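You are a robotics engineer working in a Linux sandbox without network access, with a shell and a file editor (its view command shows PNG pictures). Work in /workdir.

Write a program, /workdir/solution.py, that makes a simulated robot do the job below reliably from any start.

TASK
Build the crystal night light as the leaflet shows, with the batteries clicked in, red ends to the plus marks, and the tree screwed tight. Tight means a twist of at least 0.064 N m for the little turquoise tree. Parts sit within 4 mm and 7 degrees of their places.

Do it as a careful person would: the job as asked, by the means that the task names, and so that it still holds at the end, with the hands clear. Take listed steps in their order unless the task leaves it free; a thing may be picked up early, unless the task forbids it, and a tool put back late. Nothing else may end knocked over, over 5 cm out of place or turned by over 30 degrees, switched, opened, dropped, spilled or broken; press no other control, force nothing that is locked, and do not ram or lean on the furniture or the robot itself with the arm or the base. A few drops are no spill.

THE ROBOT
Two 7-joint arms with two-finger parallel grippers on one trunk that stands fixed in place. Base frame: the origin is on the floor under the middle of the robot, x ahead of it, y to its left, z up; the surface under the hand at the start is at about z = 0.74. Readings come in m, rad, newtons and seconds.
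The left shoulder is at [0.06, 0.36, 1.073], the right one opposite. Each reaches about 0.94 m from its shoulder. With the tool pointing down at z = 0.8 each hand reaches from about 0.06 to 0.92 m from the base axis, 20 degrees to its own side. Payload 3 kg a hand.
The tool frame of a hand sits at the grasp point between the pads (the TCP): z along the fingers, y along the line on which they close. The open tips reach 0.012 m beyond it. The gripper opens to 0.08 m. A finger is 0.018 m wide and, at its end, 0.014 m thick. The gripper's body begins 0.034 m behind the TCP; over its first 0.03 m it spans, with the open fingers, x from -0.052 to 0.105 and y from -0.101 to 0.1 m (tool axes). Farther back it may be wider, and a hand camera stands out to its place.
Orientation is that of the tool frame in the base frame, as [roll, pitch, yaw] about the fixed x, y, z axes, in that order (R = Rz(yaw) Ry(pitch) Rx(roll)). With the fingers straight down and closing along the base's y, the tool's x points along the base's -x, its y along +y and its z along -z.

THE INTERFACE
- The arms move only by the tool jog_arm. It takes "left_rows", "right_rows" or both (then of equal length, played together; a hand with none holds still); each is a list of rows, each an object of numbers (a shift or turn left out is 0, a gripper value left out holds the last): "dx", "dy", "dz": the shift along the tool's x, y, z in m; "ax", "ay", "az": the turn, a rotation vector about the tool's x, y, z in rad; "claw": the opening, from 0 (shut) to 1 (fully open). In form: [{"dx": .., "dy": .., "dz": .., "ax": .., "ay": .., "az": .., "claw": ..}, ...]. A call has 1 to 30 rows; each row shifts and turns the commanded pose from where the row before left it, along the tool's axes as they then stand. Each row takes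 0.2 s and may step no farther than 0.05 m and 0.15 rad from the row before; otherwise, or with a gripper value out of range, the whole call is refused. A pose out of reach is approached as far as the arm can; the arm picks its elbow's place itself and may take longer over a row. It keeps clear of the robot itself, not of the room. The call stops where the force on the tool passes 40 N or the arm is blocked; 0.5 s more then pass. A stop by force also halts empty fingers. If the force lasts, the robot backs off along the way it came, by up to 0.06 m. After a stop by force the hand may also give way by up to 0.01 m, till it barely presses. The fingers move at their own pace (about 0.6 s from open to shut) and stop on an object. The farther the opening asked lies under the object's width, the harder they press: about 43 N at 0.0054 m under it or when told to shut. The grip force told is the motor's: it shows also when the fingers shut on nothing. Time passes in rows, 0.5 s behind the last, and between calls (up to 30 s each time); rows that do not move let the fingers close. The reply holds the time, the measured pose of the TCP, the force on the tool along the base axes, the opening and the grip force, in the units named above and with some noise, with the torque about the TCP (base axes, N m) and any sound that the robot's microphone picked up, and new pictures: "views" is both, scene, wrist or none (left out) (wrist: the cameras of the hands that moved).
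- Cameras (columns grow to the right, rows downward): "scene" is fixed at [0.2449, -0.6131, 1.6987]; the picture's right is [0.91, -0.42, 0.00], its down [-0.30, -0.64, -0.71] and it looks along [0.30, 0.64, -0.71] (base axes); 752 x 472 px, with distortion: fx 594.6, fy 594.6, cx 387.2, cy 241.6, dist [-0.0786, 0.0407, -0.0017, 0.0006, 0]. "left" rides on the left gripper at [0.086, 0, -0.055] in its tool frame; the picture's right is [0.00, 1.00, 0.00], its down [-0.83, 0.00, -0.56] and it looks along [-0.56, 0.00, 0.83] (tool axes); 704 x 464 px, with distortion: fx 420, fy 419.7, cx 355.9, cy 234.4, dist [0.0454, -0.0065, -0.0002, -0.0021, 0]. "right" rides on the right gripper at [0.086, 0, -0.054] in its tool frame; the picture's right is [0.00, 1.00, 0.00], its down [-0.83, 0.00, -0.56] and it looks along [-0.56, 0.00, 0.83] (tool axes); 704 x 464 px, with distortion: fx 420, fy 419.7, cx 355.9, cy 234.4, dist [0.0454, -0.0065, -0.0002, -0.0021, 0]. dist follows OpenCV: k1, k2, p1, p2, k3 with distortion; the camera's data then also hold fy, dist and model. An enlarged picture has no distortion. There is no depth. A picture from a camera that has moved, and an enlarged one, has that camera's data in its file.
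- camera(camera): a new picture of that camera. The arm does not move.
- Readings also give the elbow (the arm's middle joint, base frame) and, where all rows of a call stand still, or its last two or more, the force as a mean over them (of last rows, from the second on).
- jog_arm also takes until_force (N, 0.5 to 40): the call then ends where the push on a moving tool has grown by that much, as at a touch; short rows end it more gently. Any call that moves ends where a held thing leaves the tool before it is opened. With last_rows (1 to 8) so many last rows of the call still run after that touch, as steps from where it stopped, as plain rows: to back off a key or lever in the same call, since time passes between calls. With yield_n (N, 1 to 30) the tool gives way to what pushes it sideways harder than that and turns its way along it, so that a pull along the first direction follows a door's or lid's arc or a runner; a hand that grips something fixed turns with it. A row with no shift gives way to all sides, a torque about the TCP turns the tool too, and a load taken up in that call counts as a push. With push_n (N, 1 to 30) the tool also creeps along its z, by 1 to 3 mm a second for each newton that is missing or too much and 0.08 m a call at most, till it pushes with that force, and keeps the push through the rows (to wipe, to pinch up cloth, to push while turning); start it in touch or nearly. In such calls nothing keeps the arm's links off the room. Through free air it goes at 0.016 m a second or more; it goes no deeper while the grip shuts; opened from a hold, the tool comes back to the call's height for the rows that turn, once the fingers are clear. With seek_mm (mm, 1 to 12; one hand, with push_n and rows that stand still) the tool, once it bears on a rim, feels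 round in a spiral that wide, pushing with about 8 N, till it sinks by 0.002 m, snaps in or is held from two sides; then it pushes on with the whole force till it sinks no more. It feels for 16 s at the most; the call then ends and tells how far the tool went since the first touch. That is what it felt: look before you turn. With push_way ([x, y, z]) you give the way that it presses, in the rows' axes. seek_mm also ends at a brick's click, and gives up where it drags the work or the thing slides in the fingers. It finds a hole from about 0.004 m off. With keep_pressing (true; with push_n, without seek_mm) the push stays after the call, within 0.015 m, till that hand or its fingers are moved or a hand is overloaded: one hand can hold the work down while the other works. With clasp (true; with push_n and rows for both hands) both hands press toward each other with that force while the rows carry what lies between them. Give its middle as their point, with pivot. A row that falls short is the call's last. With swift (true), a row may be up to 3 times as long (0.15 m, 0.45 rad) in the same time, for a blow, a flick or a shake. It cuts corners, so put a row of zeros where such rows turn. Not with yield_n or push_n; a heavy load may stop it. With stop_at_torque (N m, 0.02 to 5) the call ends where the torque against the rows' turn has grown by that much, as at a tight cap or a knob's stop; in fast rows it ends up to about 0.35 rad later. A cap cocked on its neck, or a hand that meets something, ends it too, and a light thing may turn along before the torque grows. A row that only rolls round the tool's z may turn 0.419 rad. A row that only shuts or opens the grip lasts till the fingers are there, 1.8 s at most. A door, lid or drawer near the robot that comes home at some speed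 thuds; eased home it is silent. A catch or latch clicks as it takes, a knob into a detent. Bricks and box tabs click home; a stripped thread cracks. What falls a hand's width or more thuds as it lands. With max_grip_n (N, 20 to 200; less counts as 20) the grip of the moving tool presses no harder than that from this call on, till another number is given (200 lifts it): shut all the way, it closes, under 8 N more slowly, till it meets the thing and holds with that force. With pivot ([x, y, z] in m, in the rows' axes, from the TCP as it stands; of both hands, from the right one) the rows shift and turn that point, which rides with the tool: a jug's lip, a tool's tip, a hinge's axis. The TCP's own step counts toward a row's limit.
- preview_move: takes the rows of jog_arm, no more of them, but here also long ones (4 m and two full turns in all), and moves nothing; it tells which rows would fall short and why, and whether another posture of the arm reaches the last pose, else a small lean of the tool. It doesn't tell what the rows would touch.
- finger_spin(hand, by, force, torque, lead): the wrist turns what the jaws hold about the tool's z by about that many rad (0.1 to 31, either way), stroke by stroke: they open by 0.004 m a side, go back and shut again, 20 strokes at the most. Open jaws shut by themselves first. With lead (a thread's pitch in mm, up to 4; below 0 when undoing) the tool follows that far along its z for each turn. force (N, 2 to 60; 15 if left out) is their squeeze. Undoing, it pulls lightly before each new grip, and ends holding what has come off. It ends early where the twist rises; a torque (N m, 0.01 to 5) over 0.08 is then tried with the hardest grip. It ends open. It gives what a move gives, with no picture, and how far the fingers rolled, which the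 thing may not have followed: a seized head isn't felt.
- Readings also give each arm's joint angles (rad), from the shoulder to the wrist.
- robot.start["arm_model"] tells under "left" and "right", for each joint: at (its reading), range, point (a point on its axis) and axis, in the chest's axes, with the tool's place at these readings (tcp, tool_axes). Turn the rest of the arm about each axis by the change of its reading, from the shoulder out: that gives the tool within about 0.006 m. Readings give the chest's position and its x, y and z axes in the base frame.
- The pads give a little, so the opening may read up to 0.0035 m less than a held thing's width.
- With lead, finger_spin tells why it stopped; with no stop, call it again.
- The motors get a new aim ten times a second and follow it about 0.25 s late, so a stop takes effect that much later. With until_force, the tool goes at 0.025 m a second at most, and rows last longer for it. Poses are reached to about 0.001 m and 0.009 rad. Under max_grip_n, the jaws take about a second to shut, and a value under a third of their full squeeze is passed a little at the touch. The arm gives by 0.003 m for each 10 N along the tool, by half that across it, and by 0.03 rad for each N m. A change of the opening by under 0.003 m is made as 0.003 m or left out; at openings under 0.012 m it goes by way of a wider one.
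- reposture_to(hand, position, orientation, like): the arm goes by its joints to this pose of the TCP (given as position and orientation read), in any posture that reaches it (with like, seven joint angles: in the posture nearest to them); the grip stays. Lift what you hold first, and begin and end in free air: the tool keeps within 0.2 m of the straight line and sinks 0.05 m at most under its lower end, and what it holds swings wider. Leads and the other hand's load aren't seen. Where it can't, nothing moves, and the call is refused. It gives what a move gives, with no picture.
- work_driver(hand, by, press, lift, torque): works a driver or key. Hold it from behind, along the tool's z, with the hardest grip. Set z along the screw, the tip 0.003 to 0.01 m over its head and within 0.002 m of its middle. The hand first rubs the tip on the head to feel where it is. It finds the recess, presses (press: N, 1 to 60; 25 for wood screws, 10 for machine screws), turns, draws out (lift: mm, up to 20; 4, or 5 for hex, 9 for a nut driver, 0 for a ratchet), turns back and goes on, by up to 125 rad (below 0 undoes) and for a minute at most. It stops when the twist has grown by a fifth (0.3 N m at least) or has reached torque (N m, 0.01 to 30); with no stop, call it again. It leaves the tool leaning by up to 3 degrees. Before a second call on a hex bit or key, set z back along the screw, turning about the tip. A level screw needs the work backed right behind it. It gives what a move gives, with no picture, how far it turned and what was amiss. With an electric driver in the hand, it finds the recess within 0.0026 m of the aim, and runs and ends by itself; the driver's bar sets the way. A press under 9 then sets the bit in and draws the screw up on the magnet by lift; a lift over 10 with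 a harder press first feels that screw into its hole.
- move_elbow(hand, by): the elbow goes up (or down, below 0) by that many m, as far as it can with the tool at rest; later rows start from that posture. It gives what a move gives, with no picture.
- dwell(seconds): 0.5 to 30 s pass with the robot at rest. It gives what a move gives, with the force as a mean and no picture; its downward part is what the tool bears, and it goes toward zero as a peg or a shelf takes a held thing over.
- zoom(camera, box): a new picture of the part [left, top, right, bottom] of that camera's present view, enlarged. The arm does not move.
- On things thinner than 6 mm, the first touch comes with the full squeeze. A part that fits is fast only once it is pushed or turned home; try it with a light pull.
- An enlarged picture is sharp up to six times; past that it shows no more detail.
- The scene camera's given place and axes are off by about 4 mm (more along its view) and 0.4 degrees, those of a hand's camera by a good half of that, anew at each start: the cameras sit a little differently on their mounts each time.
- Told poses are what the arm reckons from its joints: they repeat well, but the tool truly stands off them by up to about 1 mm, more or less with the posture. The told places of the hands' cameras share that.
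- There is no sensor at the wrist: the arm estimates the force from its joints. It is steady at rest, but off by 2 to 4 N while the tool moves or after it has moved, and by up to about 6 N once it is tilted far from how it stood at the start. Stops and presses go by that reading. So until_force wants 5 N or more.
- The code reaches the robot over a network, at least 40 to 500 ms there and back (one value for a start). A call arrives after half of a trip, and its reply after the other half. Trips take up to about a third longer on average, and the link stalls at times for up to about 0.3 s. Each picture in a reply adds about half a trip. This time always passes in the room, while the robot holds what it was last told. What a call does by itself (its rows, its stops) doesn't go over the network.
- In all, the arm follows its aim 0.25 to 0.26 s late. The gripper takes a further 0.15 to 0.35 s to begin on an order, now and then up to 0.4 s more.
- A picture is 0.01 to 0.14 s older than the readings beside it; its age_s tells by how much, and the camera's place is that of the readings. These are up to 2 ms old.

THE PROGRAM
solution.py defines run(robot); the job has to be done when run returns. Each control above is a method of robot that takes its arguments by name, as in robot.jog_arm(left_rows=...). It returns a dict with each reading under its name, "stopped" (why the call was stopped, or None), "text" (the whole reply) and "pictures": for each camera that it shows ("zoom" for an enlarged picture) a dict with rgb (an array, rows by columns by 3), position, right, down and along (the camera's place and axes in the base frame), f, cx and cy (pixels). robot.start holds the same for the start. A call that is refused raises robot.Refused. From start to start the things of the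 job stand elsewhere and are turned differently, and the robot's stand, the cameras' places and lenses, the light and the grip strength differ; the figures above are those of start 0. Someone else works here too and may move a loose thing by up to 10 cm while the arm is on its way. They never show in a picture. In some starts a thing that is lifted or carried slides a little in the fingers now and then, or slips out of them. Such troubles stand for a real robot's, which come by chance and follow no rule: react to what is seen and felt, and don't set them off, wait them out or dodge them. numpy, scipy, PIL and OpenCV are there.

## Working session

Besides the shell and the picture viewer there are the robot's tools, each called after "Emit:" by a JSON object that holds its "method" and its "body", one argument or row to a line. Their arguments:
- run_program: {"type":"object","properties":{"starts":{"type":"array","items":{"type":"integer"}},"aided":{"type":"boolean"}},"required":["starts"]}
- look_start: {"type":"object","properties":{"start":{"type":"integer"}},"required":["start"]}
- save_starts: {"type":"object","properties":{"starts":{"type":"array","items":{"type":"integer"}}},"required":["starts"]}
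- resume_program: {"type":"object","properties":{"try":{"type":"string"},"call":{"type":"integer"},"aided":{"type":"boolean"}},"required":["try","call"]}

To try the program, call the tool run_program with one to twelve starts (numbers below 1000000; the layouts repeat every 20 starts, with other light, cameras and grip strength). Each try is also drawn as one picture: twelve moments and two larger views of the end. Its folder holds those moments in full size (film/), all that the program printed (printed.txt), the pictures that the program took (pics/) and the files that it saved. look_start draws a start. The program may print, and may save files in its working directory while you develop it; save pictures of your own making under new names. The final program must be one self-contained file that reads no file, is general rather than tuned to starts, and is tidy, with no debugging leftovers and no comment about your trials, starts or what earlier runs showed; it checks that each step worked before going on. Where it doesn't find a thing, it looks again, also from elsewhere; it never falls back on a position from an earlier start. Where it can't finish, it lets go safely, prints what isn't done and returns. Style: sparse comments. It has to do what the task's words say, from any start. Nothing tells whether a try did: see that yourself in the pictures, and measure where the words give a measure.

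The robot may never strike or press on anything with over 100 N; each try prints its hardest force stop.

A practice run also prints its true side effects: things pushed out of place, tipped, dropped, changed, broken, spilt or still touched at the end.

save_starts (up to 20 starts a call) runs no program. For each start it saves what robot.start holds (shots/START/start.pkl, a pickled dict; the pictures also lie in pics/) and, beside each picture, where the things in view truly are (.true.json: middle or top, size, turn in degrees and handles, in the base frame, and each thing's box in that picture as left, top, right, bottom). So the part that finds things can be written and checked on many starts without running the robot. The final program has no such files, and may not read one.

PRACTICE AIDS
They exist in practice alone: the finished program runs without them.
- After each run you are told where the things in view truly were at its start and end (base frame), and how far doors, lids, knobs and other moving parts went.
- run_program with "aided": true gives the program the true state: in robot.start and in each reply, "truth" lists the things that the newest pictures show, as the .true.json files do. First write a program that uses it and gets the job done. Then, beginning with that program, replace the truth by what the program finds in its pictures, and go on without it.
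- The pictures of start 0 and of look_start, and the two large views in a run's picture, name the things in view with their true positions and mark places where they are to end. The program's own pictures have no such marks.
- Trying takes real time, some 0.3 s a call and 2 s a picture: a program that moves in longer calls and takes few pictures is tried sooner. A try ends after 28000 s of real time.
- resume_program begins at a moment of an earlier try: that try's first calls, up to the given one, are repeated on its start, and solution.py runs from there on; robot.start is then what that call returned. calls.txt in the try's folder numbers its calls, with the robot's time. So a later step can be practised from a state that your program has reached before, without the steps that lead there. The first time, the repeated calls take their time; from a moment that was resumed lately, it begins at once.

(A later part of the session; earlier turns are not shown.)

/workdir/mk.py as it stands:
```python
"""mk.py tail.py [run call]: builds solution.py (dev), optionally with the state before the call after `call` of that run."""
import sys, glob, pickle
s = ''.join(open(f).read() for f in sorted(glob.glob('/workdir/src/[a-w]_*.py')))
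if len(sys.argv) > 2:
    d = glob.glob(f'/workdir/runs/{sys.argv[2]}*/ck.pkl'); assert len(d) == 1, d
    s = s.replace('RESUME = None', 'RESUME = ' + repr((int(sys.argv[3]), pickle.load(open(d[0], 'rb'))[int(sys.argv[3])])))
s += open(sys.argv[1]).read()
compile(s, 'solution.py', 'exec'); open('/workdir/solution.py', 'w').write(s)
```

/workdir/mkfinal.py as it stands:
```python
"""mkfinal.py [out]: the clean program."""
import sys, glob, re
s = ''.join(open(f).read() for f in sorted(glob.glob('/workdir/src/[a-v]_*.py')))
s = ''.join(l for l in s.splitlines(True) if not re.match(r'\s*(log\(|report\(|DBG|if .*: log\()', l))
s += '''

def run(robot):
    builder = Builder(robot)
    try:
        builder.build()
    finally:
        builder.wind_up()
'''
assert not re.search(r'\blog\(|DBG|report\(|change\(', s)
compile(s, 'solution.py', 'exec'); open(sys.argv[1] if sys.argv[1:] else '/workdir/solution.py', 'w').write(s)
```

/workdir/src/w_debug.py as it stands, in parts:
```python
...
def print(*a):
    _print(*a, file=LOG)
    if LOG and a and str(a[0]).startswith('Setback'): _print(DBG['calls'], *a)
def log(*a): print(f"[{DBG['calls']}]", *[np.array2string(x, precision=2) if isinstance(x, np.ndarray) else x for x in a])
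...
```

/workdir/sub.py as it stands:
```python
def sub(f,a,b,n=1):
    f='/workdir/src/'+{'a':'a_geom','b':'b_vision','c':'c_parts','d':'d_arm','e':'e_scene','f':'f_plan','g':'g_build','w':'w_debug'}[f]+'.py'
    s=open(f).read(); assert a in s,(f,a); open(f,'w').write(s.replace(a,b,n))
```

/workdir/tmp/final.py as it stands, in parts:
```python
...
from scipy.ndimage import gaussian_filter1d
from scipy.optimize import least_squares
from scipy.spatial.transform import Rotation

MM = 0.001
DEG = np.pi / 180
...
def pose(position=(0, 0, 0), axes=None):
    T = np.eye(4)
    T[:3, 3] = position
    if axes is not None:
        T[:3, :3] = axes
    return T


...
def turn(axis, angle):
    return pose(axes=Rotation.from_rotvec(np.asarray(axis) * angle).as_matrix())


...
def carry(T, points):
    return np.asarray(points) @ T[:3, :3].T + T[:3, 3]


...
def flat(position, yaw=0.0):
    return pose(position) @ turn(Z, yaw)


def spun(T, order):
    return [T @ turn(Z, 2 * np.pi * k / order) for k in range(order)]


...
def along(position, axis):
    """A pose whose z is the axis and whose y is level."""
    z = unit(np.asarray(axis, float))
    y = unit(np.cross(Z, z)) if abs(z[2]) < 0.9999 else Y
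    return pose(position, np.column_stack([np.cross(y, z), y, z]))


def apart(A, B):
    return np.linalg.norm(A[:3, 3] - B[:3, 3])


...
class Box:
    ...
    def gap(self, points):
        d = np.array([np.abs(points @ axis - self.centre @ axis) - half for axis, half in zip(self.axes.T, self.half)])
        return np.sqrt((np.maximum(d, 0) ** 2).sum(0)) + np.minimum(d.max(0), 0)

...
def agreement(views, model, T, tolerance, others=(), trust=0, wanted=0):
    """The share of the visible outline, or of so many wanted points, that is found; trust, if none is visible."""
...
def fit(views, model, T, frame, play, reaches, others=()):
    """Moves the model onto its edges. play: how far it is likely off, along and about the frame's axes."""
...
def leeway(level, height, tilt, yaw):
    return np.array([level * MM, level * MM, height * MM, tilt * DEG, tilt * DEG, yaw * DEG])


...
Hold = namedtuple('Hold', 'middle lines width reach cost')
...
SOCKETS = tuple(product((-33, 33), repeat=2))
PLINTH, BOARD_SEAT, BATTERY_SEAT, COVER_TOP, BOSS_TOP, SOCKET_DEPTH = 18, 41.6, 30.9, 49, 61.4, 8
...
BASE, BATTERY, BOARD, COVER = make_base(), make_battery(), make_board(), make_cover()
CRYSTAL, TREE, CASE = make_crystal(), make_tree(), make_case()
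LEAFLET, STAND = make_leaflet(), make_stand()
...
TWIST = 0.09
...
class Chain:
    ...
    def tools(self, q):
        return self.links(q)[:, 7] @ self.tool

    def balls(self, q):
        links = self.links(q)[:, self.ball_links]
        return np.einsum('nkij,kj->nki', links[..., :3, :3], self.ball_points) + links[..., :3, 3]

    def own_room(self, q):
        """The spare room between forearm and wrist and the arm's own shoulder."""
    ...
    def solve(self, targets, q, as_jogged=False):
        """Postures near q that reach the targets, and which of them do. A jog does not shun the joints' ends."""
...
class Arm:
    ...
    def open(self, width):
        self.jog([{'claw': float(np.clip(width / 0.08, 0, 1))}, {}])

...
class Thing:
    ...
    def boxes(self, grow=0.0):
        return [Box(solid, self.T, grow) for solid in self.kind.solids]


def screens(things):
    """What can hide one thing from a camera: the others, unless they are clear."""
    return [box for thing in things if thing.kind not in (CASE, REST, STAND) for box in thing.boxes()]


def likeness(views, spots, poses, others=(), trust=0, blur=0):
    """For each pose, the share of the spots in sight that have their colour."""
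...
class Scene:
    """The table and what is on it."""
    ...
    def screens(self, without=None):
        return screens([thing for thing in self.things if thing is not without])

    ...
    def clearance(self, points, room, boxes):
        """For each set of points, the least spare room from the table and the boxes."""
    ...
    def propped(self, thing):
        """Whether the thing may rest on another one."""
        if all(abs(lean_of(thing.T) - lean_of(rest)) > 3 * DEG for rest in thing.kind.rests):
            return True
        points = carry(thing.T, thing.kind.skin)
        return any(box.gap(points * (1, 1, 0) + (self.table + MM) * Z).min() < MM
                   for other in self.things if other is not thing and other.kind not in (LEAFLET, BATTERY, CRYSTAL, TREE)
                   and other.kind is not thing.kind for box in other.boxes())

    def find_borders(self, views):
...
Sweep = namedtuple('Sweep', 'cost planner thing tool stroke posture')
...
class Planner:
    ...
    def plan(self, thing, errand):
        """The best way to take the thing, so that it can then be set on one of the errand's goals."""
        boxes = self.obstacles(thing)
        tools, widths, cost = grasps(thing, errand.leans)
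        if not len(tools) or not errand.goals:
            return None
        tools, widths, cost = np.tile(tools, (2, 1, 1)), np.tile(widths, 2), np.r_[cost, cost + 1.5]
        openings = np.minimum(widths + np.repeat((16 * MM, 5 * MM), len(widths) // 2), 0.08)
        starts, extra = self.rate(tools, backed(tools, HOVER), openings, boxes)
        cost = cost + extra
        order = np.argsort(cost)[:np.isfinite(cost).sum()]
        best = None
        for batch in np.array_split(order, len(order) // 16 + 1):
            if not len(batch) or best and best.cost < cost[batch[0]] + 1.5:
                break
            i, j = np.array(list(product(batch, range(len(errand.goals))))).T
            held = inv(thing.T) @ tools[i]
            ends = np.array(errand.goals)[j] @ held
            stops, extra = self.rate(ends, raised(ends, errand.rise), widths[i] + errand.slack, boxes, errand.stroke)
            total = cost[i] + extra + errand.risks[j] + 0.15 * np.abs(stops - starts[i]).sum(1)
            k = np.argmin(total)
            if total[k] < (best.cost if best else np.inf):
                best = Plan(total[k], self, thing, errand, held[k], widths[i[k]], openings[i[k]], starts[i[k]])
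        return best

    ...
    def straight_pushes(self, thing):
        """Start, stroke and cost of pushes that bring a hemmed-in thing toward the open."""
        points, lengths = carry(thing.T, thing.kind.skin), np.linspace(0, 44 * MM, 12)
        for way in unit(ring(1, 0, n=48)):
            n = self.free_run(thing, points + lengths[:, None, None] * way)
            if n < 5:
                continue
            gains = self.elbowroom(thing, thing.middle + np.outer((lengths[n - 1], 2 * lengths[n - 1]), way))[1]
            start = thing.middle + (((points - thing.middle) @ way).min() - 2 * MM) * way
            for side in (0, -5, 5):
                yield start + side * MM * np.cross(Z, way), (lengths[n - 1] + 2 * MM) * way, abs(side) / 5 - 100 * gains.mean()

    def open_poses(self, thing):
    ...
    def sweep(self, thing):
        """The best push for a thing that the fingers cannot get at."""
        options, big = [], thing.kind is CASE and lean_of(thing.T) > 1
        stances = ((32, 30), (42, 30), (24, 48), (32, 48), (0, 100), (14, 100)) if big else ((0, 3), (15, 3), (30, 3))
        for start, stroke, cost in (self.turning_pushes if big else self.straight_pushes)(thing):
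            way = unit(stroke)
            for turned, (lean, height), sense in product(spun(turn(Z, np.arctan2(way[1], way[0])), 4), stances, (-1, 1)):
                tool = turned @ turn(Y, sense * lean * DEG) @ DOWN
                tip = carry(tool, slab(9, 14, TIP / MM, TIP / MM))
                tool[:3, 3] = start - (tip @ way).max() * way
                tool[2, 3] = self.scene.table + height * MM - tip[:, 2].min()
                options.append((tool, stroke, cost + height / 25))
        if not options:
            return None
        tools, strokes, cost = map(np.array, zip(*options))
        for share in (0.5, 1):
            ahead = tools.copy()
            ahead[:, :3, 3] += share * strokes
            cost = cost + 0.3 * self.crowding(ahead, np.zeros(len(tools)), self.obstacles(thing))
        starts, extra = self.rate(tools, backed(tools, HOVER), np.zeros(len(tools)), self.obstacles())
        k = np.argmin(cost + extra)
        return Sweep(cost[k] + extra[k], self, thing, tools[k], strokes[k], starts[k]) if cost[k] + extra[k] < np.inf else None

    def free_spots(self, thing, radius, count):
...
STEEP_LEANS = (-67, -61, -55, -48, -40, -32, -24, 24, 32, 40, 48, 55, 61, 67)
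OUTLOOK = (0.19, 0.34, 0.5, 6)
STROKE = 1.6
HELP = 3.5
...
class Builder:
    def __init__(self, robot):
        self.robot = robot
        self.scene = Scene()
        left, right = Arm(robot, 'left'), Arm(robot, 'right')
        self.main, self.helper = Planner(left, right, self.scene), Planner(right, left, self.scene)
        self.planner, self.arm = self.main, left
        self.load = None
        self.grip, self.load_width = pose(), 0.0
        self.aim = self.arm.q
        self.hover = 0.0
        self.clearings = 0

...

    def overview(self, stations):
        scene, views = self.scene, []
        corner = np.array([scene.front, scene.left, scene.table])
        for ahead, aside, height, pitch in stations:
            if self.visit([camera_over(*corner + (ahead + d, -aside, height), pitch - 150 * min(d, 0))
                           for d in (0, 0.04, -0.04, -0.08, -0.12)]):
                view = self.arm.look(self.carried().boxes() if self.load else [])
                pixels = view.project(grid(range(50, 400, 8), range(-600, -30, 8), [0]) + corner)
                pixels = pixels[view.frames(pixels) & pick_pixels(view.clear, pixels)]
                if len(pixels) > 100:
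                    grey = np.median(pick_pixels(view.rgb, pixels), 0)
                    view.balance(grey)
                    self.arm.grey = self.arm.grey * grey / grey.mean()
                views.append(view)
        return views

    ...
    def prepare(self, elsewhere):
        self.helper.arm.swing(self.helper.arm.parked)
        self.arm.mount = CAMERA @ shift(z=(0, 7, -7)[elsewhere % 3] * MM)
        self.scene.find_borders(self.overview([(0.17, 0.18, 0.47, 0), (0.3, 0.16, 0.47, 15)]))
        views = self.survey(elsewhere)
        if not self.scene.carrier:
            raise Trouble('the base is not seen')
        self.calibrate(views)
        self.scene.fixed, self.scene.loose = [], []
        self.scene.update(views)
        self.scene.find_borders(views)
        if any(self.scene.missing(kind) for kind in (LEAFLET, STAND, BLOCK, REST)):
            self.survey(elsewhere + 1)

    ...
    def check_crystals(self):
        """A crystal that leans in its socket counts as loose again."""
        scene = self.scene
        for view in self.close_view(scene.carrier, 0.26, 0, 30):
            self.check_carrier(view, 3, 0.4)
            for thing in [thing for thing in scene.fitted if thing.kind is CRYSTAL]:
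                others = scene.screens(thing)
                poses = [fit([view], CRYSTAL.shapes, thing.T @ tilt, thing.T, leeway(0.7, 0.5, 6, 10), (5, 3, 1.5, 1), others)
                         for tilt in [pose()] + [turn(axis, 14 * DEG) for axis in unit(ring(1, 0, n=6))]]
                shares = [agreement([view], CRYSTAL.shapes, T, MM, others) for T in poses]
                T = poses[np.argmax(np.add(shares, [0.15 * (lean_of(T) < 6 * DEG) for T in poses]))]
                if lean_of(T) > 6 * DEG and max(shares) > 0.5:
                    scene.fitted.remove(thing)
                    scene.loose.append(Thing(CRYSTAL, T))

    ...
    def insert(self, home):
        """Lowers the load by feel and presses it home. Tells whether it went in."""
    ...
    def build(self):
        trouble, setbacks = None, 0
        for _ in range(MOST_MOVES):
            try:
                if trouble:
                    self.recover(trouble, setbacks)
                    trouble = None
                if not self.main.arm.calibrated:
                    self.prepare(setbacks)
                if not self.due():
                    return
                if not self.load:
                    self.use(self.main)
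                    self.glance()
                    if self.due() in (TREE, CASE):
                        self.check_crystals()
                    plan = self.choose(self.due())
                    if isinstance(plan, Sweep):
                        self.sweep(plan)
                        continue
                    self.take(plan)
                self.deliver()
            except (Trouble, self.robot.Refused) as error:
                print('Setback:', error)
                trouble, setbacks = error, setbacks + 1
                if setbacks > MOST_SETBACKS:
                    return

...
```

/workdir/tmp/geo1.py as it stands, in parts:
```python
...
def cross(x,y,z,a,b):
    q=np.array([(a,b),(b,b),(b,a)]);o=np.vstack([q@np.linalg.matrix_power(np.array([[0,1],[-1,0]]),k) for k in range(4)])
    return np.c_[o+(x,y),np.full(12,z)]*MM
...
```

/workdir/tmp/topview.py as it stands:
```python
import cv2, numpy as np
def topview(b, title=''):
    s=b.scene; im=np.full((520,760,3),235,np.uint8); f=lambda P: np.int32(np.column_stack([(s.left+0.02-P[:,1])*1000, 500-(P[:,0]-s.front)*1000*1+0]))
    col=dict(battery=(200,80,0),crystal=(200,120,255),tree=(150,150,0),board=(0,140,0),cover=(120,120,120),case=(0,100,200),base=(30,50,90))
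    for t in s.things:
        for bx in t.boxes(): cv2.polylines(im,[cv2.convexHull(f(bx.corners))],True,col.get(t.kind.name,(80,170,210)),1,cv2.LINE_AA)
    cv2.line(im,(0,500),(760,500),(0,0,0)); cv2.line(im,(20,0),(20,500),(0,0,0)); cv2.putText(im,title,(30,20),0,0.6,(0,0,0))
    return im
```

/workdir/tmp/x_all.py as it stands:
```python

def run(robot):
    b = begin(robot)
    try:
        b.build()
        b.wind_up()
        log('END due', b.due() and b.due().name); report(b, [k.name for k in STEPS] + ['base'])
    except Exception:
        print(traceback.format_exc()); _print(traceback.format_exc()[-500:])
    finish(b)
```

```bash
cd /workdir; python - <<'E'
import glob,re,collections
C=collections.Counter(); n=0
for f in sorted(glob.glob('runs/0[1-5]*/log.txt')):
    run=f.split('/')[1]
    if run[:3] in ('036','037','038'): continue
    L=[re.sub(' +',' ',l.rstrip()) for l in open(f)]
    last=None; n+=1
    for i,l in enumerate(L):
        if m:=re.match(r'\[(\d+)\] == take (\w+)',l): last=m[2]
        if l.startswith('Setback') and ('left the tool' in l or 'slipped out' in l):
            nxt=next((k for k in L[i:] if '== take '+last.replace('_R','') in k),'-')
            rep=next((k for k in L[i:i+80] if k.startswith(' '+last.replace('_R','')+' m=')),'-')
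            print(run,last,'|',nxt[:70],'|',rep[:70] if last[:3] in('boa','cov','cas','tre') else ''); C[last]+=1
print(n,C)
E
for n in 483 485 605 683 693 769 894 1029 1162 1264 1288 1301 1316 1460 1542 1597 1599 1604; do sed -n ${n}p tmp/final.py; done
```

```text
015_start24 battery | [135] == take battery 6.7 [588.01 102.75 747.16] lean 10 0.0504 0.0664 | 
015_start24 battery | [135] == take battery 6.7 [588.01 102.75 747.16] lean 10 0.0504 0.0664 | 
015_start24 battery | - | 
015_start24 battery | - | 
019_start27 battery | [47] == take battery 2.4 [482.6 218.23 747.16] lean 0 0.0143 0.0303 | 
019_start27 battery | [47] == take battery 2.4 [482.6 218.23 747.16] lean 0 0.0143 0.0303 | 
020_start29 cover | [154] == take cover 0.8 [609.94 397.63 775.25] lean 0 0.0238 0.0398 |  cover m=0.88 [609.9 397.6 775.2] yaw 53.9 lean 0.0 err [-1.1 -0.4 0.2
020_start32 cover | [153] == take cover 0.6 [506.14 211.8 797.25] lean 1 0.0238 0.0398 |  cover m=0.83 [506.1 211.8 797.3] yaw 78.2 lean 0.8 err [0.1 0.8 1.3] 
022_start27 tree | [424] == take tree 0.9 [611.67 160.78 774.3 ] lean 0 0.0254 0.0414 |  tree m=0.68 [611.7 160.8 774.3] yaw 0.0 lean 180.0 err [-0.3 1.8 0.3]
022_start27 tree | [797] == take tree 5.4 [312.25 422.63 774.3 ] lean 55 0.0254 0.0414 |  tree m=0.59 [312.3 422.6 774.3] yaw 0.0 lean 180.0 err [ 0.3 -0.4 0.3
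022_start27 case | [909] == take case 2.2 [707.14 519.58 822. ] lean 0 0.0232 0.0392 |  case m=0.77 [707.1 519.6 822. ] yaw 79.0 lean 0.0 err [0.1 0.6 0. ] y
025_start27 crystal | [279] == take crystal 3.1 [585.84 295. 758.75] lean 10 0.0139000000000 | 
029_start45 crystal | [279] == take crystal 1.8 [638.16 61.45 758.75] lean 0 0.0139000000000 | 
030_start40 case | [664] == take case 1.4 [803.79 481.59 822. ] lean 0 0.0232 0.0392 |  case m=0.84 [803.8 481.6 822. ] yaw 0.0 lean 0.0
034_start54 tree | [345] == take tree 6.1 [ 404.9 -115.94 774.3 ] lean 55 0.0254 0.0414 |  tree m=0.56 [ 404.9 -115.9 774.3] yaw 0.0 lean 180.0
034_start55 battery | [54] == take battery 2.3 [295.03 107.1 747.16] lean 0 0.0143 0.0303 | 
034_start57 cover | [210] == take cover 1.5 [434.04 432.91 775.25] lean 0 0.0238 0.0398 |  cover m=0.84 [434. 432.9 775.2] yaw -2.4 lean 0.0
034_start57 case | [447] == take case 1.7 [610.01 550.75 822. ] lean 0 0.0232 0.0392 |  case m=0.73 [610. 550.8 822. ] yaw 5.6 lean 0.0
034_start58 battery | [63] == take battery 2.9 [524.81 151.5 747.16] lean 0 0.0143 0.0303 | 
034_start66 crystal | [234] == take crystal 0.9 [426.05 -89.63 758.75] lean 0 0.013900000000 | 
034_start66 tree | [432] == take tree 4.3 [436.38 -22.15 760.93] lean 42 0.05 0.066 |  tree m=0.28 [397.8 -5.9 760.9] yaw -24.7 lean 75.3
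035_start66 tree | [519] == take tree 2.8 [338.36 183.13 760.93] lean 18 0.05 0.066 |  tree m=0.86 [338.4 183.1 760.9] yaw 33.2 lean 75.3
041_start68 battery | [94] == take battery 4.9 [503.01 -85.49 747.16] lean 20 0.0143 0.0303 | 
041_start68 battery | [149] == take battery 8.8 [461.75 171.18 747.16] lean 22 0.0143 0.0193 | 
041_start69 case | [431] == take case 4.5 [704.81 383.54 797.75] lean 44 0.0232 0.0392 |  case m=0.43 [704.8 383.5 797.7] yaw 81.6 lean 90.3
044_start78 battery | [238] == take battery 7.7 [289.6 40.56 747.16] lean 0 0.0504 0.0554 | 
045_start83 battery | [62] == take battery 2.4 [589.93 224.59 747.16] lean 0 0.0143 0.0303 | 
045_start84 tree | [358] == take tree 6.2 [ 396.28 -116.99 774.3 ] lean 55 0.0254 0.0414 |  tree m=0.56 [ 396.3 -117. 774.3] yaw 0.0 lean 180.0
045_start84 crystal | [491] == take crystal 1.1 [391.25 133.29 817.87] lean 2 0.013900000000 | 
045_start87 case | - |  case m=0.44 [478.8 376.3 810.2] yaw -120.7 lean 83.2
049_start103 case | [432] == take case 1.2 [595.12 293.55 822. ] lean 0 0.0232 0.0392 |  case m=0.80 [595.1 293.5 822. ] yaw 24.4 lean 0.0
123 Counter({'battery': 12, 'tree': 6, 'case': 6, 'crystal': 4, 'cover': 3})
    holds += [Hold((0, 0, z), [carry(turn(Z, roll * DEG), Y) for roll in (-10, 10)], 14.3, reach, 4 + abs(z) / 8 - reach / 2)
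    holds += [Hold((0, y, 0), [Z], 50.4, reach, 1.5 + abs(y) / 5 + (6 - reach) / 3) for y in (0, -5, 5) for reach in (6, 3)]
    table = np.vstack([np.column_stack([p, np.full(len(p), room * MM), np.full(len(p), side)]) for p, room, side in pieces])
            step = (ease * J @ np.linalg.solve(J.swapaxes(1, 2) @ (ease * J) + 1e-4 * np.eye(6), error[..., None]))[..., 0]
        q = np.tile([(0, 0.3, 0, 2.0, 0, 1.0, 0), (0.9, 0.5, -0.7, 2.2, 0.4, 1.0, 0), (-0.7, 0.4, 0.6, 2.2, -0.3, 1.0, 0),
        reply = self.robot.finger_spin(hand=self.hand, by=float(angle), force=20.0, torque=TWIST, lead=float(np.sign(angle)))
    return likeness(views, kind.spots, [T], others, trust)[0] * agreement(views, kind.shapes, T, 1.5 * MM, others, trust)
                   for other in self.things if other is not thing and other.kind not in (LEAFLET, BATTERY, CRYSTAL, TREE)
        return np.minimum(self.scene.clearance(self.chain.balls(q), self.chain.ball_radii, boxes), self.chain.own_room(q))
                yield start + side * MM * np.cross(Z, way), (lengths[n - 1] + 2 * MM) * way, abs(side) / 5 - 100 * gains.mean()
            point, way = carry(frame, np.array(place) * MM), carry(pose(axes=frame[:3, :3]) @ turn(Z, slant * DEG), normal)
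            for turned, (lean, height), sense in product(spun(turn(Z, np.arctan2(way[1], way[0])), 4), stances, (-1, 1)):
        return Sweep(cost[k] + extra[k], self, thing, tools[k], strokes[k], starts[k]) if cost[k] + extra[k] < np.inf else None
        stations = np.array([(0.13, 0.24, 0.48, 12), (0.3, 0.2, 0.48, 18), (0.27, 0.52, 0.48, 12), (0.13, 0.58, 0.48, 12)])
                poses = [fit([view], CRYSTAL.shapes, thing.T @ tilt, thing.T, leeway(0.7, 0.5, 6, 10), (5, 3, 1.5, 1), others)
            seats = [along((0, y * MM, BATTERY_SEAT * MM), X) @ turn(Z, roll * DEG) for y in BAYS for roll in (0, -10, 10)]
            seats = [T for x, y in SOCKETS for T in spun(flat(np.array((x, y, COVER_TOP - SOCKET_DEPTH)) * MM, np.pi / 2), 6)]
        free = [T for T in seats if all(apart(T, other.T) > 10 * MM for other in self.scene.fitted if other.kind is kind)]
```

```bash
cd /workdir; cp -r src tmp/src_bak4; cat > tmp/ed60.py <<'E'
import sys; sys.path.insert(0,'/workdir')
from sub import sub
sub('a', "from scipy.optimize import least_squares\n", "")
sub('c', """    holds += [Hold((0, 0, z), [carry(turn(Z, roll * DEG), Y) for roll in (-10, 10)], 14.3, reach, 4 + abs(z) / 8 - reach / 2)
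              for z in (0, -3, 3) for reach in (3, 1.8)]
    holds += [Hold((0, y, 0), [Z], 50.4, reach, 1.5 + abs(y) / 5 + (6 - reach) / 3) for y in (0, -5, 5) for reach in (6, 3)]
""", """    rolled = [carry(turn(Z, roll * DEG), Y) for roll in (-10, 10)]
    holds += [Hold((0, 0, z), rolled, 14.3, reach, 4 + abs(z) / 8 - reach / 2)
              for z in (0, -3, 3) for reach in (3, 1.8)]
    holds += [Hold((0, y, 0), [Z], 50.4, reach, 1.5 + abs(y) / 5 + (6 - reach) / 3)
              for y in (0, -5, 5) for reach in (6, 3)]
""")
sub('d', """np.column_stack([p, np.full(len(p), room * MM), np.full(len(p), side)]) for p, room, side in pieces])""",
 """np.column_stack([p, np.tile((room * MM, side), (len(p), 1))]) for p, room, side in pieces])""")
sub('d', """            step = (ease * J @ np.linalg.solve(J.swapaxes(1, 2) @ (ease * J) + 1e-4 * np.eye(6), error[..., None]))[..., 0]
""", """            damped = J.swapaxes(1, 2) @ (ease * J) + 1e-4 * np.eye(6)
            step = (ease * J @ np.linalg.solve(damped, error[..., None]))[..., 0]
""")
sub('d', """        q = np.tile([(0, 0.3, 0, 2.0, 0, 1.0, 0), (0.9, 0.5, -0.7, 2.2, 0.4, 1.0, 0), (-0.7, 0.4, 0.6, 2.2, -0.3, 1.0, 0),
                     (1.4, 0.8, -1.3, 2.2, 0.9, 1.0, -0.4), (0.6, 0.3, -0.4, 2.8, 1.3, 0.2, -1.2),
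                     (0.6, 0.3, -0.4, 2.8, 2.3, 0.2, -2.1), (-0.6, 0.3, 0.4, 2.8, -1.3, 0.2, 1.2),
                     (-0.6, 0.3, 0.4, 2.8, -2.3, 0.2, 2.1)], (len(targets), 1, 1))
""", """        q = np.tile([(0, 0.3, 0, 2.0, 0, 1.0, 0), (0.9, 0.5, -0.7, 2.2, 0.4, 1.0, 0),
                     (-0.7, 0.4, 0.6, 2.2, -0.3, 1.0, 0), (1.4, 0.8, -1.3, 2.2, 0.9, 1.0, -0.4),
                     (0.6, 0.3, -0.4, 2.8, 1.3, 0.2, -1.2), (0.6, 0.3, -0.4, 2.8, 2.3, 0.2, -2.1),
                     (-0.6, 0.3, 0.4, 2.8, -1.3, 0.2, 1.2), (-0.6, 0.3, 0.4, 2.8, -2.3, 0.2, 2.1)],
                    (len(targets), 1, 1))
""")
sub('d', """force=20.0, torque=TWIST, lead=float(np.sign(angle)))""", """force=20.0, torque=TWIST,
                                       lead=float(np.sign(angle)))""")
sub('e', """    return likeness(views, kind.spots, [T], others, trust)[0] * agreement(views, kind.shapes, T, 1.5 * MM, others, trust)
""", """    by_colour = likeness(views, kind.spots, [T], others, trust)[0]
    return by_colour * agreement(views, kind.shapes, T, 1.5 * MM, others, trust)
""")
sub('e', """        points = carry(thing.T, thing.kind.skin)
        return any(box.gap(points * (1, 1, 0) + (self.table + MM) * Z).min() < MM
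                   for other in self.things if other is not thing and other.kind not in (LEAFLET, BATTERY, CRYSTAL, TREE)
                   and other.kind is not thing.kind for box in other.boxes())
""", """        shadow = carry(thing.T, thing.kind.skin) * (1, 1, 0) + (self.table + MM) * Z
        props = [other for other in self.things if other.kind not in (thing.kind, LEAFLET, BATTERY, CRYSTAL, TREE)]
        return any(box.gap(shadow).min() < MM for other in props for box in other.boxes())
""")
sub('f', """        return np.minimum(self.scene.clearance(self.chain.balls(q), self.chain.ball_radii, boxes), self.chain.own_room(q))
""", """        chain = self.chain
        return np.minimum(self.scene.clearance(chain.balls(q), chain.ball_radii, boxes), chain.own_room(q))
""")
sub('f', """            for side in (0, -5, 5):
                yield start + side * MM * np.cross(Z, way), (lengths[n - 1] + 2 * MM) * way, abs(side) / 5 - 100 * gains.mean()
""", """            stroke = (lengths[n - 1] + 2 * MM) * way
            for side in (0, -5, 5):
                yield start + side * MM * np.cross(Z, way), stroke, abs(side) / 5 - 100 * gains.mean()
""")
sub('f', """            point, way = carry(frame, np.array(place) * MM), carry(pose(axes=frame[:3, :3]) @ turn(Z, slant * DEG), normal)
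""", """            point, way = carry(frame, np.array(place) * MM), (frame @ turn(Z, slant * DEG))[:3, :3] @ normal
""")
sub('f', """            for turned, (lean, height), sense in product(spun(turn(Z, np.arctan2(way[1], way[0])), 4), stances, (-1, 1)):
""", """            turns = spun(turn(Z, np.arctan2(way[1], way[0])), 4)
            for turned, (lean, height), sense in product(turns, stances, (-1, 1)):
""")
sub('f', """        k = np.argmin(cost + extra)
        return Sweep(cost[k] + extra[k], self, thing, tools[k], strokes[k], starts[k]) if cost[k] + extra[k] < np.inf else None
""", """        cost = cost + extra
        k = np.argmin(cost)
        return Sweep(cost[k], self, thing, tools[k], strokes[k], starts[k]) if np.isfinite(cost[k]) else None
""")
sub('g', """OUTLOOK = (0.19, 0.34, 0.5, 6)
""", """# Camera stations: ahead of the table's front edge, aside from its left one, over its top, and the pitch.
OUTLOOK = (0.19, 0.34, 0.5, 6)
SURVEY = ((0.13, 0.24, 0.48, 12), (0.3, 0.2, 0.48, 18), (0.27, 0.52, 0.48, 12), (0.13, 0.58, 0.48, 12))
ELSEWHERE = np.array([(0, 0, 0, 0), (0.06, 0.07, -0.06, -8), (-0.03, -0.04, 0.05, 0)])
""")
sub('g', """    def overview(self, stations):
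""", """    def overview(self, stations, elsewhere=0):
""")
sub('g', """        for ahead, aside, height, pitch in stations:
""", """        for ahead, aside, height, pitch in stations + ELSEWHERE[elsewhere % 3]:
""")
sub('g', """        stations = np.array([(0.13, 0.24, 0.48, 12), (0.3, 0.2, 0.48, 18), (0.27, 0.52, 0.48, 12), (0.13, 0.58, 0.48, 12)])
        stations += np.array([(0, 0, 0, 0), (0.06, 0.07, -0.06, -8), (-0.03, -0.04, 0.05, 0)])[elsewhere % 3]
        if abs(self.arm.T[1, 3] - self.scene.left) > 0.4:
            stations = stations[::-1]
        views = self.overview(stations)
""", """        from_right = abs(self.arm.T[1, 3] - self.scene.left) > 0.4
        views = self.overview(SURVEY[::-1] if from_right else SURVEY, elsewhere)
""")
sub('g', "(0.3, 0.16, 0.47, 15)]))", "(0.3, 0.16, 0.47, 15)], elsewhere))")
sub('g', """                others = scene.screens(thing)
                poses = [fit([view], CRYSTAL.shapes, thing.T @ tilt, thing.T, leeway(0.7, 0.5, 6, 10), (5, 3, 1.5, 1), others)
""", """                others, play = scene.screens(thing), leeway(0.7, 0.5, 6, 10)
                poses = [fit([view], CRYSTAL.shapes, thing.T @ tilt, thing.T, play, (5, 3, 1.5, 1), others)
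""")
sub('g', """            seats = [along((0, y * MM, BATTERY_SEAT * MM), X) @ turn(Z, roll * DEG) for y in BAYS for roll in (0, -10, 10)]
""", """            seats = [along((0, y * MM, BATTERY_SEAT * MM), X) @ turn(Z, roll * DEG)
                     for y in BAYS for roll in (0, -10, 10)]
""")
sub('g', """            seats = [T for x, y in SOCKETS for T in spun(flat(np.array((x, y, COVER_TOP - SOCKET_DEPTH)) * MM, np.pi / 2), 6)]
""", """            floor = (COVER_TOP - SOCKET_DEPTH) * MM
            seats = [T for x, y in SOCKETS for T in spun(flat((x * MM, y * MM, floor), np.pi / 2), 6)]
""")
sub('g', """        free = [T for T in seats if all(apart(T, other.T) > 10 * MM for other in self.scene.fitted if other.kind is kind)]
""", """        taken = [thing.T for thing in self.scene.fitted if thing.kind is kind]
        free = [T for T in seats if all(apart(T, other) > 10 * MM for other in taken)]
""")
sub('g', """        self.robot = robot
        self.scene = Scene()
""", """        self.troubles = (Trouble, robot.Refused, ValueError, cv2.error)
        self.scene = Scene()
""")
E
python tmp/ed60.py; sed -i 's/except (Trouble, self.robot.Refused) as error:/except self.troubles as error:/' src/g_build.py; grep -n "self.robot\|troubles" src/g_build.py src/w_debug.py tmp/dry.py; python mkfinal.py tmp/final.py; python tmp/lint.py tmp/final.py; sed -n 1,200p tmp/dry.py | cut -c1-200 | head -70
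```

```text
src/g_build.py:32:        self.troubles = (Trouble, robot.Refused, ValueError, cv2.error)
src/g_build.py:580:            except self.troubles as error:
src/g_build.py:607:            except self.troubles as error:
long: []
unused def run
unused def __post_init__
attrs never read set()
undefined set()
"""dry.py parity trials [layouts]: virtual builds. k=0 as found; k>0 one random displacement; k>=10 random layout"""
import sys; sys.path.insert(0,'/workdir/tmp')
from ck import *
_print=g["_print"]; g["log"]=lambda *a: a[0]=="overhang" and setattr(b,"out",b.out+f" OVER{a[1]*1000:.0f}")
class Dry(Builder):
    def put(self,q): self.arm.q=q; self.arm.T=self.arm.chain.tools(q[None])[0]
    def travel(self,q):
        self.aim=q
        try: self.planner.route(q,self.load)
        except Stuck: pickle.dump((dump(self),self.arm.q,q,self.arm.width),open(f"way_{n}_{k}.pkl","wb")); raise
        self.put(q)
    def overview(self,st):
        s=self.scene; c=np.array([s.front,s.left,s.table]); a,y,h,p=st[0]
        if not self.visit([camera_over(*c+(a+d,-y,h),p-150*min(d,0)) for d in (0,0.04,-0.04,-0.08,-0.12)]): self.out+=' novisit'
    def glance(self): self.overview([(0.19,0.34,0.5,6)])
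    def calibrate(self,v):
        base=self.scene.carrier; n=0
        for distance, yaw, lean in ((0.17, 0, -22), (0.15, 70, 0), (0.15, -70, 0), (0.24, 0, 20)):
            n+=self.visit([pose(base.middle) @ turn(Z, yaw * k * DEG) @ turn(Y, lean * k * DEG) @ DOWN @ pose(-CAMERA[:3, 3] - (distance + d) * CAMERA[:3, 2]) for d in (0, 0.06) for k in (1, 0.7, 0.4)
        self.arm.calibrated=True; self.out+=f' cal{n}'
    def check_crystals(self): self.close_view(0.26,0,30)
    def close_view(self,distance,yaw,lean):
        if not self.visit([pose(self.scene.carrier.middle) @ turn(Z, yaw * k * DEG) @ turn(Y, lean * k * DEG) @ DOWN @ pose(-CAMERA[:3, 3] - (distance + d) * CAMERA[:3, 2]) for d in (0, 0.06) for k in
    def sweep(self,plan):
        self.use(plan.planner); self.travel(plan.posture); plan.thing.T=pose(plan.stroke)@plan.thing.T; self.out+=' sweep'
    def survey(self,e=0): self.glance()
    def back_off(self): pass
    def take(self,plan):
        thing=plan.thing; self.use(plan.planner); self.travel(plan.posture); self.n+=1
        if self.n==self.when:
            s=self.scene
            if rng.random()<0.3: thing=s.carrier
            for _ in range(300):
                a=rng.random()*6.28; d=0.04+0.06*rng.random(); T=shift(d*np.cos(a),d*np.sin(a))@pose(thing.middle)@turn(Z,rng.normal(0,0.3))@pose(-thing.middle)@thing.T
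                if free(s,thing,T) and not s.propped(thing) or thing is s.carrier and free(s,thing,T):
                    if thing is s.carrier: s.move_carrier(T)
                    else: thing.T=T
                    self.out+=f' [{thing.kind.name[:3]} moved {(thing.middle[:2]*1000).round()}]'; self.use(self.main); self.glance(); return self.take(self.choose(self.due()))
            thing=plan.thing
        self.out+=f' {thing.kind.name[:3]}{plan.cost:.0f}'+'R'*(self.planner is self.helper)
        self.arm.width=self.load_width=plan.width; self.load=Thing(thing.kind,inv(plan.grasp)); self.grip=self.load.T; self.scene.loose.remove(thing)
        self.put(self.arm.chain.solve(raised(thing.T@plan.grasp,0.04)[None],self.arm.q[None],True)[0][0])
    def set_down(self,goal):
        self.scene.loose.append(Thing(self.load.kind,goal)); self.load=None; self.out+='*'
    def install(self,seat):
        t=Thing(self.load.kind,seat); T=backed(seat@inv(self.load.T),HOVER); self.load=None; s=self.scene
        self.put(self.arm.chain.solve(T[None],self.arm.q[None],True)[0][0])
        if t.kind is COVER: t,s.carrier=s.carrier,Thing(SET_COVER,seat)
        s.fitted.append(t)
def free(s,thing,T):
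    P=carry(T,thing.kind.skin)
    bx=[b for t in s.things if t is not thing and not (thing is s.carrier and t in s.fitted) for b in t.boxes()]
    return P[:,0].min()>s.front+0.005 and P[:,1].max()<s.left-0.01 and min(b.gap(P).min() for b in bx)>0.003
D=[pickle.load(open(f'/workdir/tmp/scene{n}.pkl','rb')) for n in range(20)]
def shuffle(s):
    dx=rng.choice([0.22,0.22,0.27,0.32,0.37])-s.front; dy=rng.choice([0.535,0.585,0.635])-s.left
    for t in s.things: t.T=shift(dx,dy)@t.T
    s.front+=dx; s.left+=dy
    todo=sorted([t for t in s.loose if t.kind.holds],key=lambda t:-len(t.kind.skin)); s.loose=[t for t in s.loose if not t.kind.holds]
    for t in [s.carrier]+todo:
        for _ in range(500):
            d=D[rng.integers(20)]; c=[x for x in d['loose']+[d['carrier']] if KINDS[x[0]] is t.kind]; T=np.array(c[rng.integers(len(c))][1])
            if t.kind is BATTERY: T=along((T[0,3],T[1,3],0.74716),X)
            T=shift(s.front-d['front']+rng.normal(0,0.015),s.left-d['left']+rng.normal(0,0.015))@T
            m=pose(carry(T,t.kind.middle)); T=m@turn(Z,rng.random()*6.28)@inv(m)@T
            if free(s,t,T): break
        t.T=T
        if t is not s.carrier: s.loose.append(t)
g['HELP']=float(os.environ.get('HELP',g['HELP']))
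g['report']=lambda *a:None; g['MOST_SETBACKS']=2; g['MOST_MOVES']=22
```

```bash
cd /workdir; python mk.py tmp/x_all.py; cd tmp; sed -i 's/def overview(self,st):/def overview(self,st,e=0):/' dry.py; cat t11.py | cut -c1-220 | head -40; (timeout 280 python dry.py 1 "[0,10]" "[1,7,17]" 2>&1 | tail; timeout 250 python t18.py 2>&1 | tail -5) & (timeout 540 python t11.py CRYSTAL "range(0,40)" 2>&1 | tail -30); wait
```

```text
"""t11.py kind n: drop a part against something, see whether a plan exists"""
from ck import *
import builtins
g['log']=lambda *a:None
D=[pickle.load(open(f'/workdir/tmp/scene{n}.pkl','rb')) for n in range(20)]
from topview import topview
name=sys.argv[1]; kind=KINDS[name]; bad=0
def advance(b,kind,rng):
    s=b.scene
    while b.due() is not kind or (kind.count>1 and len(s.of(kind))>1 and rng.random()<0.6):
        k=b.due(); t=s.of(k)[0]; s.loose.remove(t); t=Thing(k,b.seats(k)[0])
        if k is COVER: t,s.carrier=s.carrier,Thing(SET_COVER,t.T)
        s.fitted.append(t)
for k in eval(sys.argv[2]):
    n=k%20; rng=np.random.default_rng(k)
    r=R(); r.start=sv(n)['start']; r.Refused=KeyError; b=Builder(r); restore(b,D[n]); s=b.scene
    advance(b,kind,rng)
    t=s.of(kind)[0]; others=s.of(kind)[1:]
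    for o in others: s.loose.remove(o)
    home=t.middle.copy()
    bx=[x for o in s.things if o is not t for x in o.boxes()]
    rest=kind.rests[min(1,len(kind.rests)-1)]
    for _ in range(5000):
        c=home+rng.random()*(s.carrier.middle-home)+rng.normal(0,0.05,3); c[2]=s.table
        T=flat(c,rng.random()*6.28)@rest; P=carry(T,kind.skin); gap=min(x.gap(P).min() for x in bx)
        if -0.0005<gap<0.003 and P[:,0].min()>s.front: break
    t.T=along(T[:3,3],T[:3,2]) if kind.is_round else T
    t0=time.time()
    try:
        out=''
        for _ in range(5):
            p=b.choose(kind)
            if not isinstance(p,Sweep): break
            out+=f'S{p.cost:.0f}/{np.linalg.norm(p.stroke)/MM:.0f}{p.planner.arm.hand[0]} '; t.T=pose(p.stroke-0.003*unit(p.stroke))@t.T
        else: raise Trouble()
        out+=f'{p.thing.kind.name[:3]}{p.cost:.0f}'
    except Trouble as e:
        out+='FAIL'; bad+=1; cv2.imwrite(f'drop_{name}_{k}.png',topview(b,f'{k}')); pickle.dump(dump(b),open(f'drop_{name}_{k}.pkl','wb'))
    builtins.print(k,out,f'{time.time()-t0:.0f}s',end=' | ',flush=True)
builtins.print('\nbad',bad)
Traceback (most recent call last):
  File "/workdir/tmp/dry.py", line 71, in <module>
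    for n in (map(int,sys.argv[3:]) if sys.argv[3:] else range(int(sys.argv[1]),20,2)):
              ^^^^^^^^^^^^^^^^^^^^^^^^^^^^^^^^^^^^^^^^^^^^^^^^^^^^^^^^^^^^^^^^^^^^^^^
ValueError: invalid literal for int() with base 10: '[1,7,17]'
Traceback (most recent call last):
  File "/workdir/tmp/t18.py", line 14, in <module>
    for k in eval(sys.argv[1]):
                  ~~~~~~~~^^^
IndexError: list index out of range
0 S1/46l cry10 8s | 1 cry6 2s | 2 cry4 1s | 3 cry6 2s | 4 cry12 0s | 5 S2/22l cry8 9s | 6 cry11 1s | 7 tre1 4s | 8 cry5 3s | 9 S-0/46l cry10 5s | 10 cry7 3s | 11 cas1 2s | 12 cry9 1s | 13 S0/46l cry10 6s | 14 cry9 1s | 15 cry6 3s | 16 cry13 0s | 17 cry8 2s | 18 cry4 2s | 19 S1/18l cry15 6s | 20 tre5 6s | 21 cry4 1s | 22 S-3/46l cry14 7s | 23 S-0/46l cry11 6s | 24 S0/46l cry7 8s | 25 S1/46l S-1/46l cry10 11s | 26 cry4 1s | 27 tre1 4s | 28 cry10 1s | 29 S1/46l S1/22l S3/46l cry11 11s | 30 S1/46l cry10 2s | 31 cry4 1s | 32 S1/30l cry10 6s | 33 cry8 2s | 34 cas1 3s | 35 S-0/46l cry7 5s | 36 cry9 1s | 37 tre10 1s | 38 cry9 1s | 39 S5/18l FAIL 8s | 
bad 1
```

```bash
cd /workdir/tmp; (timeout 500 python dry.py 1 "[0,10]" 1 7 17 18 2>&1 | tail) & (timeout 500 python t18.py "range(6)" 2>&1 | tail -5); wait
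```

```text
0 Sl Sl Sl Sl 7l 43s | 1 5l 1s | 2 7l 0s | 3 Sl 5l 20s | 4 5l 1s | 5 5l 1s | 
bad 0
1 0 ok 31s  bat5 bat6 bat9 boa4 cov1 cry1 cry1 cry2 cry3 tre4* tre1 cas1
1 10 ok 26s  bat2 bat10 bat8 boa3 cov1 cry1 cry1 cry2 cry2 tre5* tre1 cas2
7 0 ok 29s  bat2 bat5 bat9 boa5 cov2 cry1 cry2 cry3 cry3 tre1* tre6* tre2 cas2
7 10 ok 28s  bat2 bat4 bat4* bat3 boa3 cov2 cry1 cry1 cry2 cal4 cry5R tre4* tre1 cas2
17 0 ok 32s  bat2 bat3 bat11 boa5 tre5* cov2 cry1 cry1 cry2 cry2 tre1 cas1
17 10 ok 26s  bat2 bat5 bat5 boa3 cov1 cry1 cry1 cry2 cry3 tre6* tre1 cas1
18 0 ok 41s  bat3 bat7* bat3 bat8* bat4 boa3 cov2 cry1 cry2 cry4 cry5 tre4* tre2 cas2
18 10 ok 24s  bat4 bat5 bat7 boa2 cov2 cry1 cry2 cry3 cry4 tre4* tre1 cas1
```

```bash
cd /workdir; python mkfinal.py; python tmp/lint.py solution.py; md5sum solution.py; cp solution.py tmp/final_v1.py
```

```text
long: []
unused def run
unused def __post_init__
attrs never read set()
undefined set()
5296f2c928bae0be88f9ddc9c677b3ec  solution.py
```

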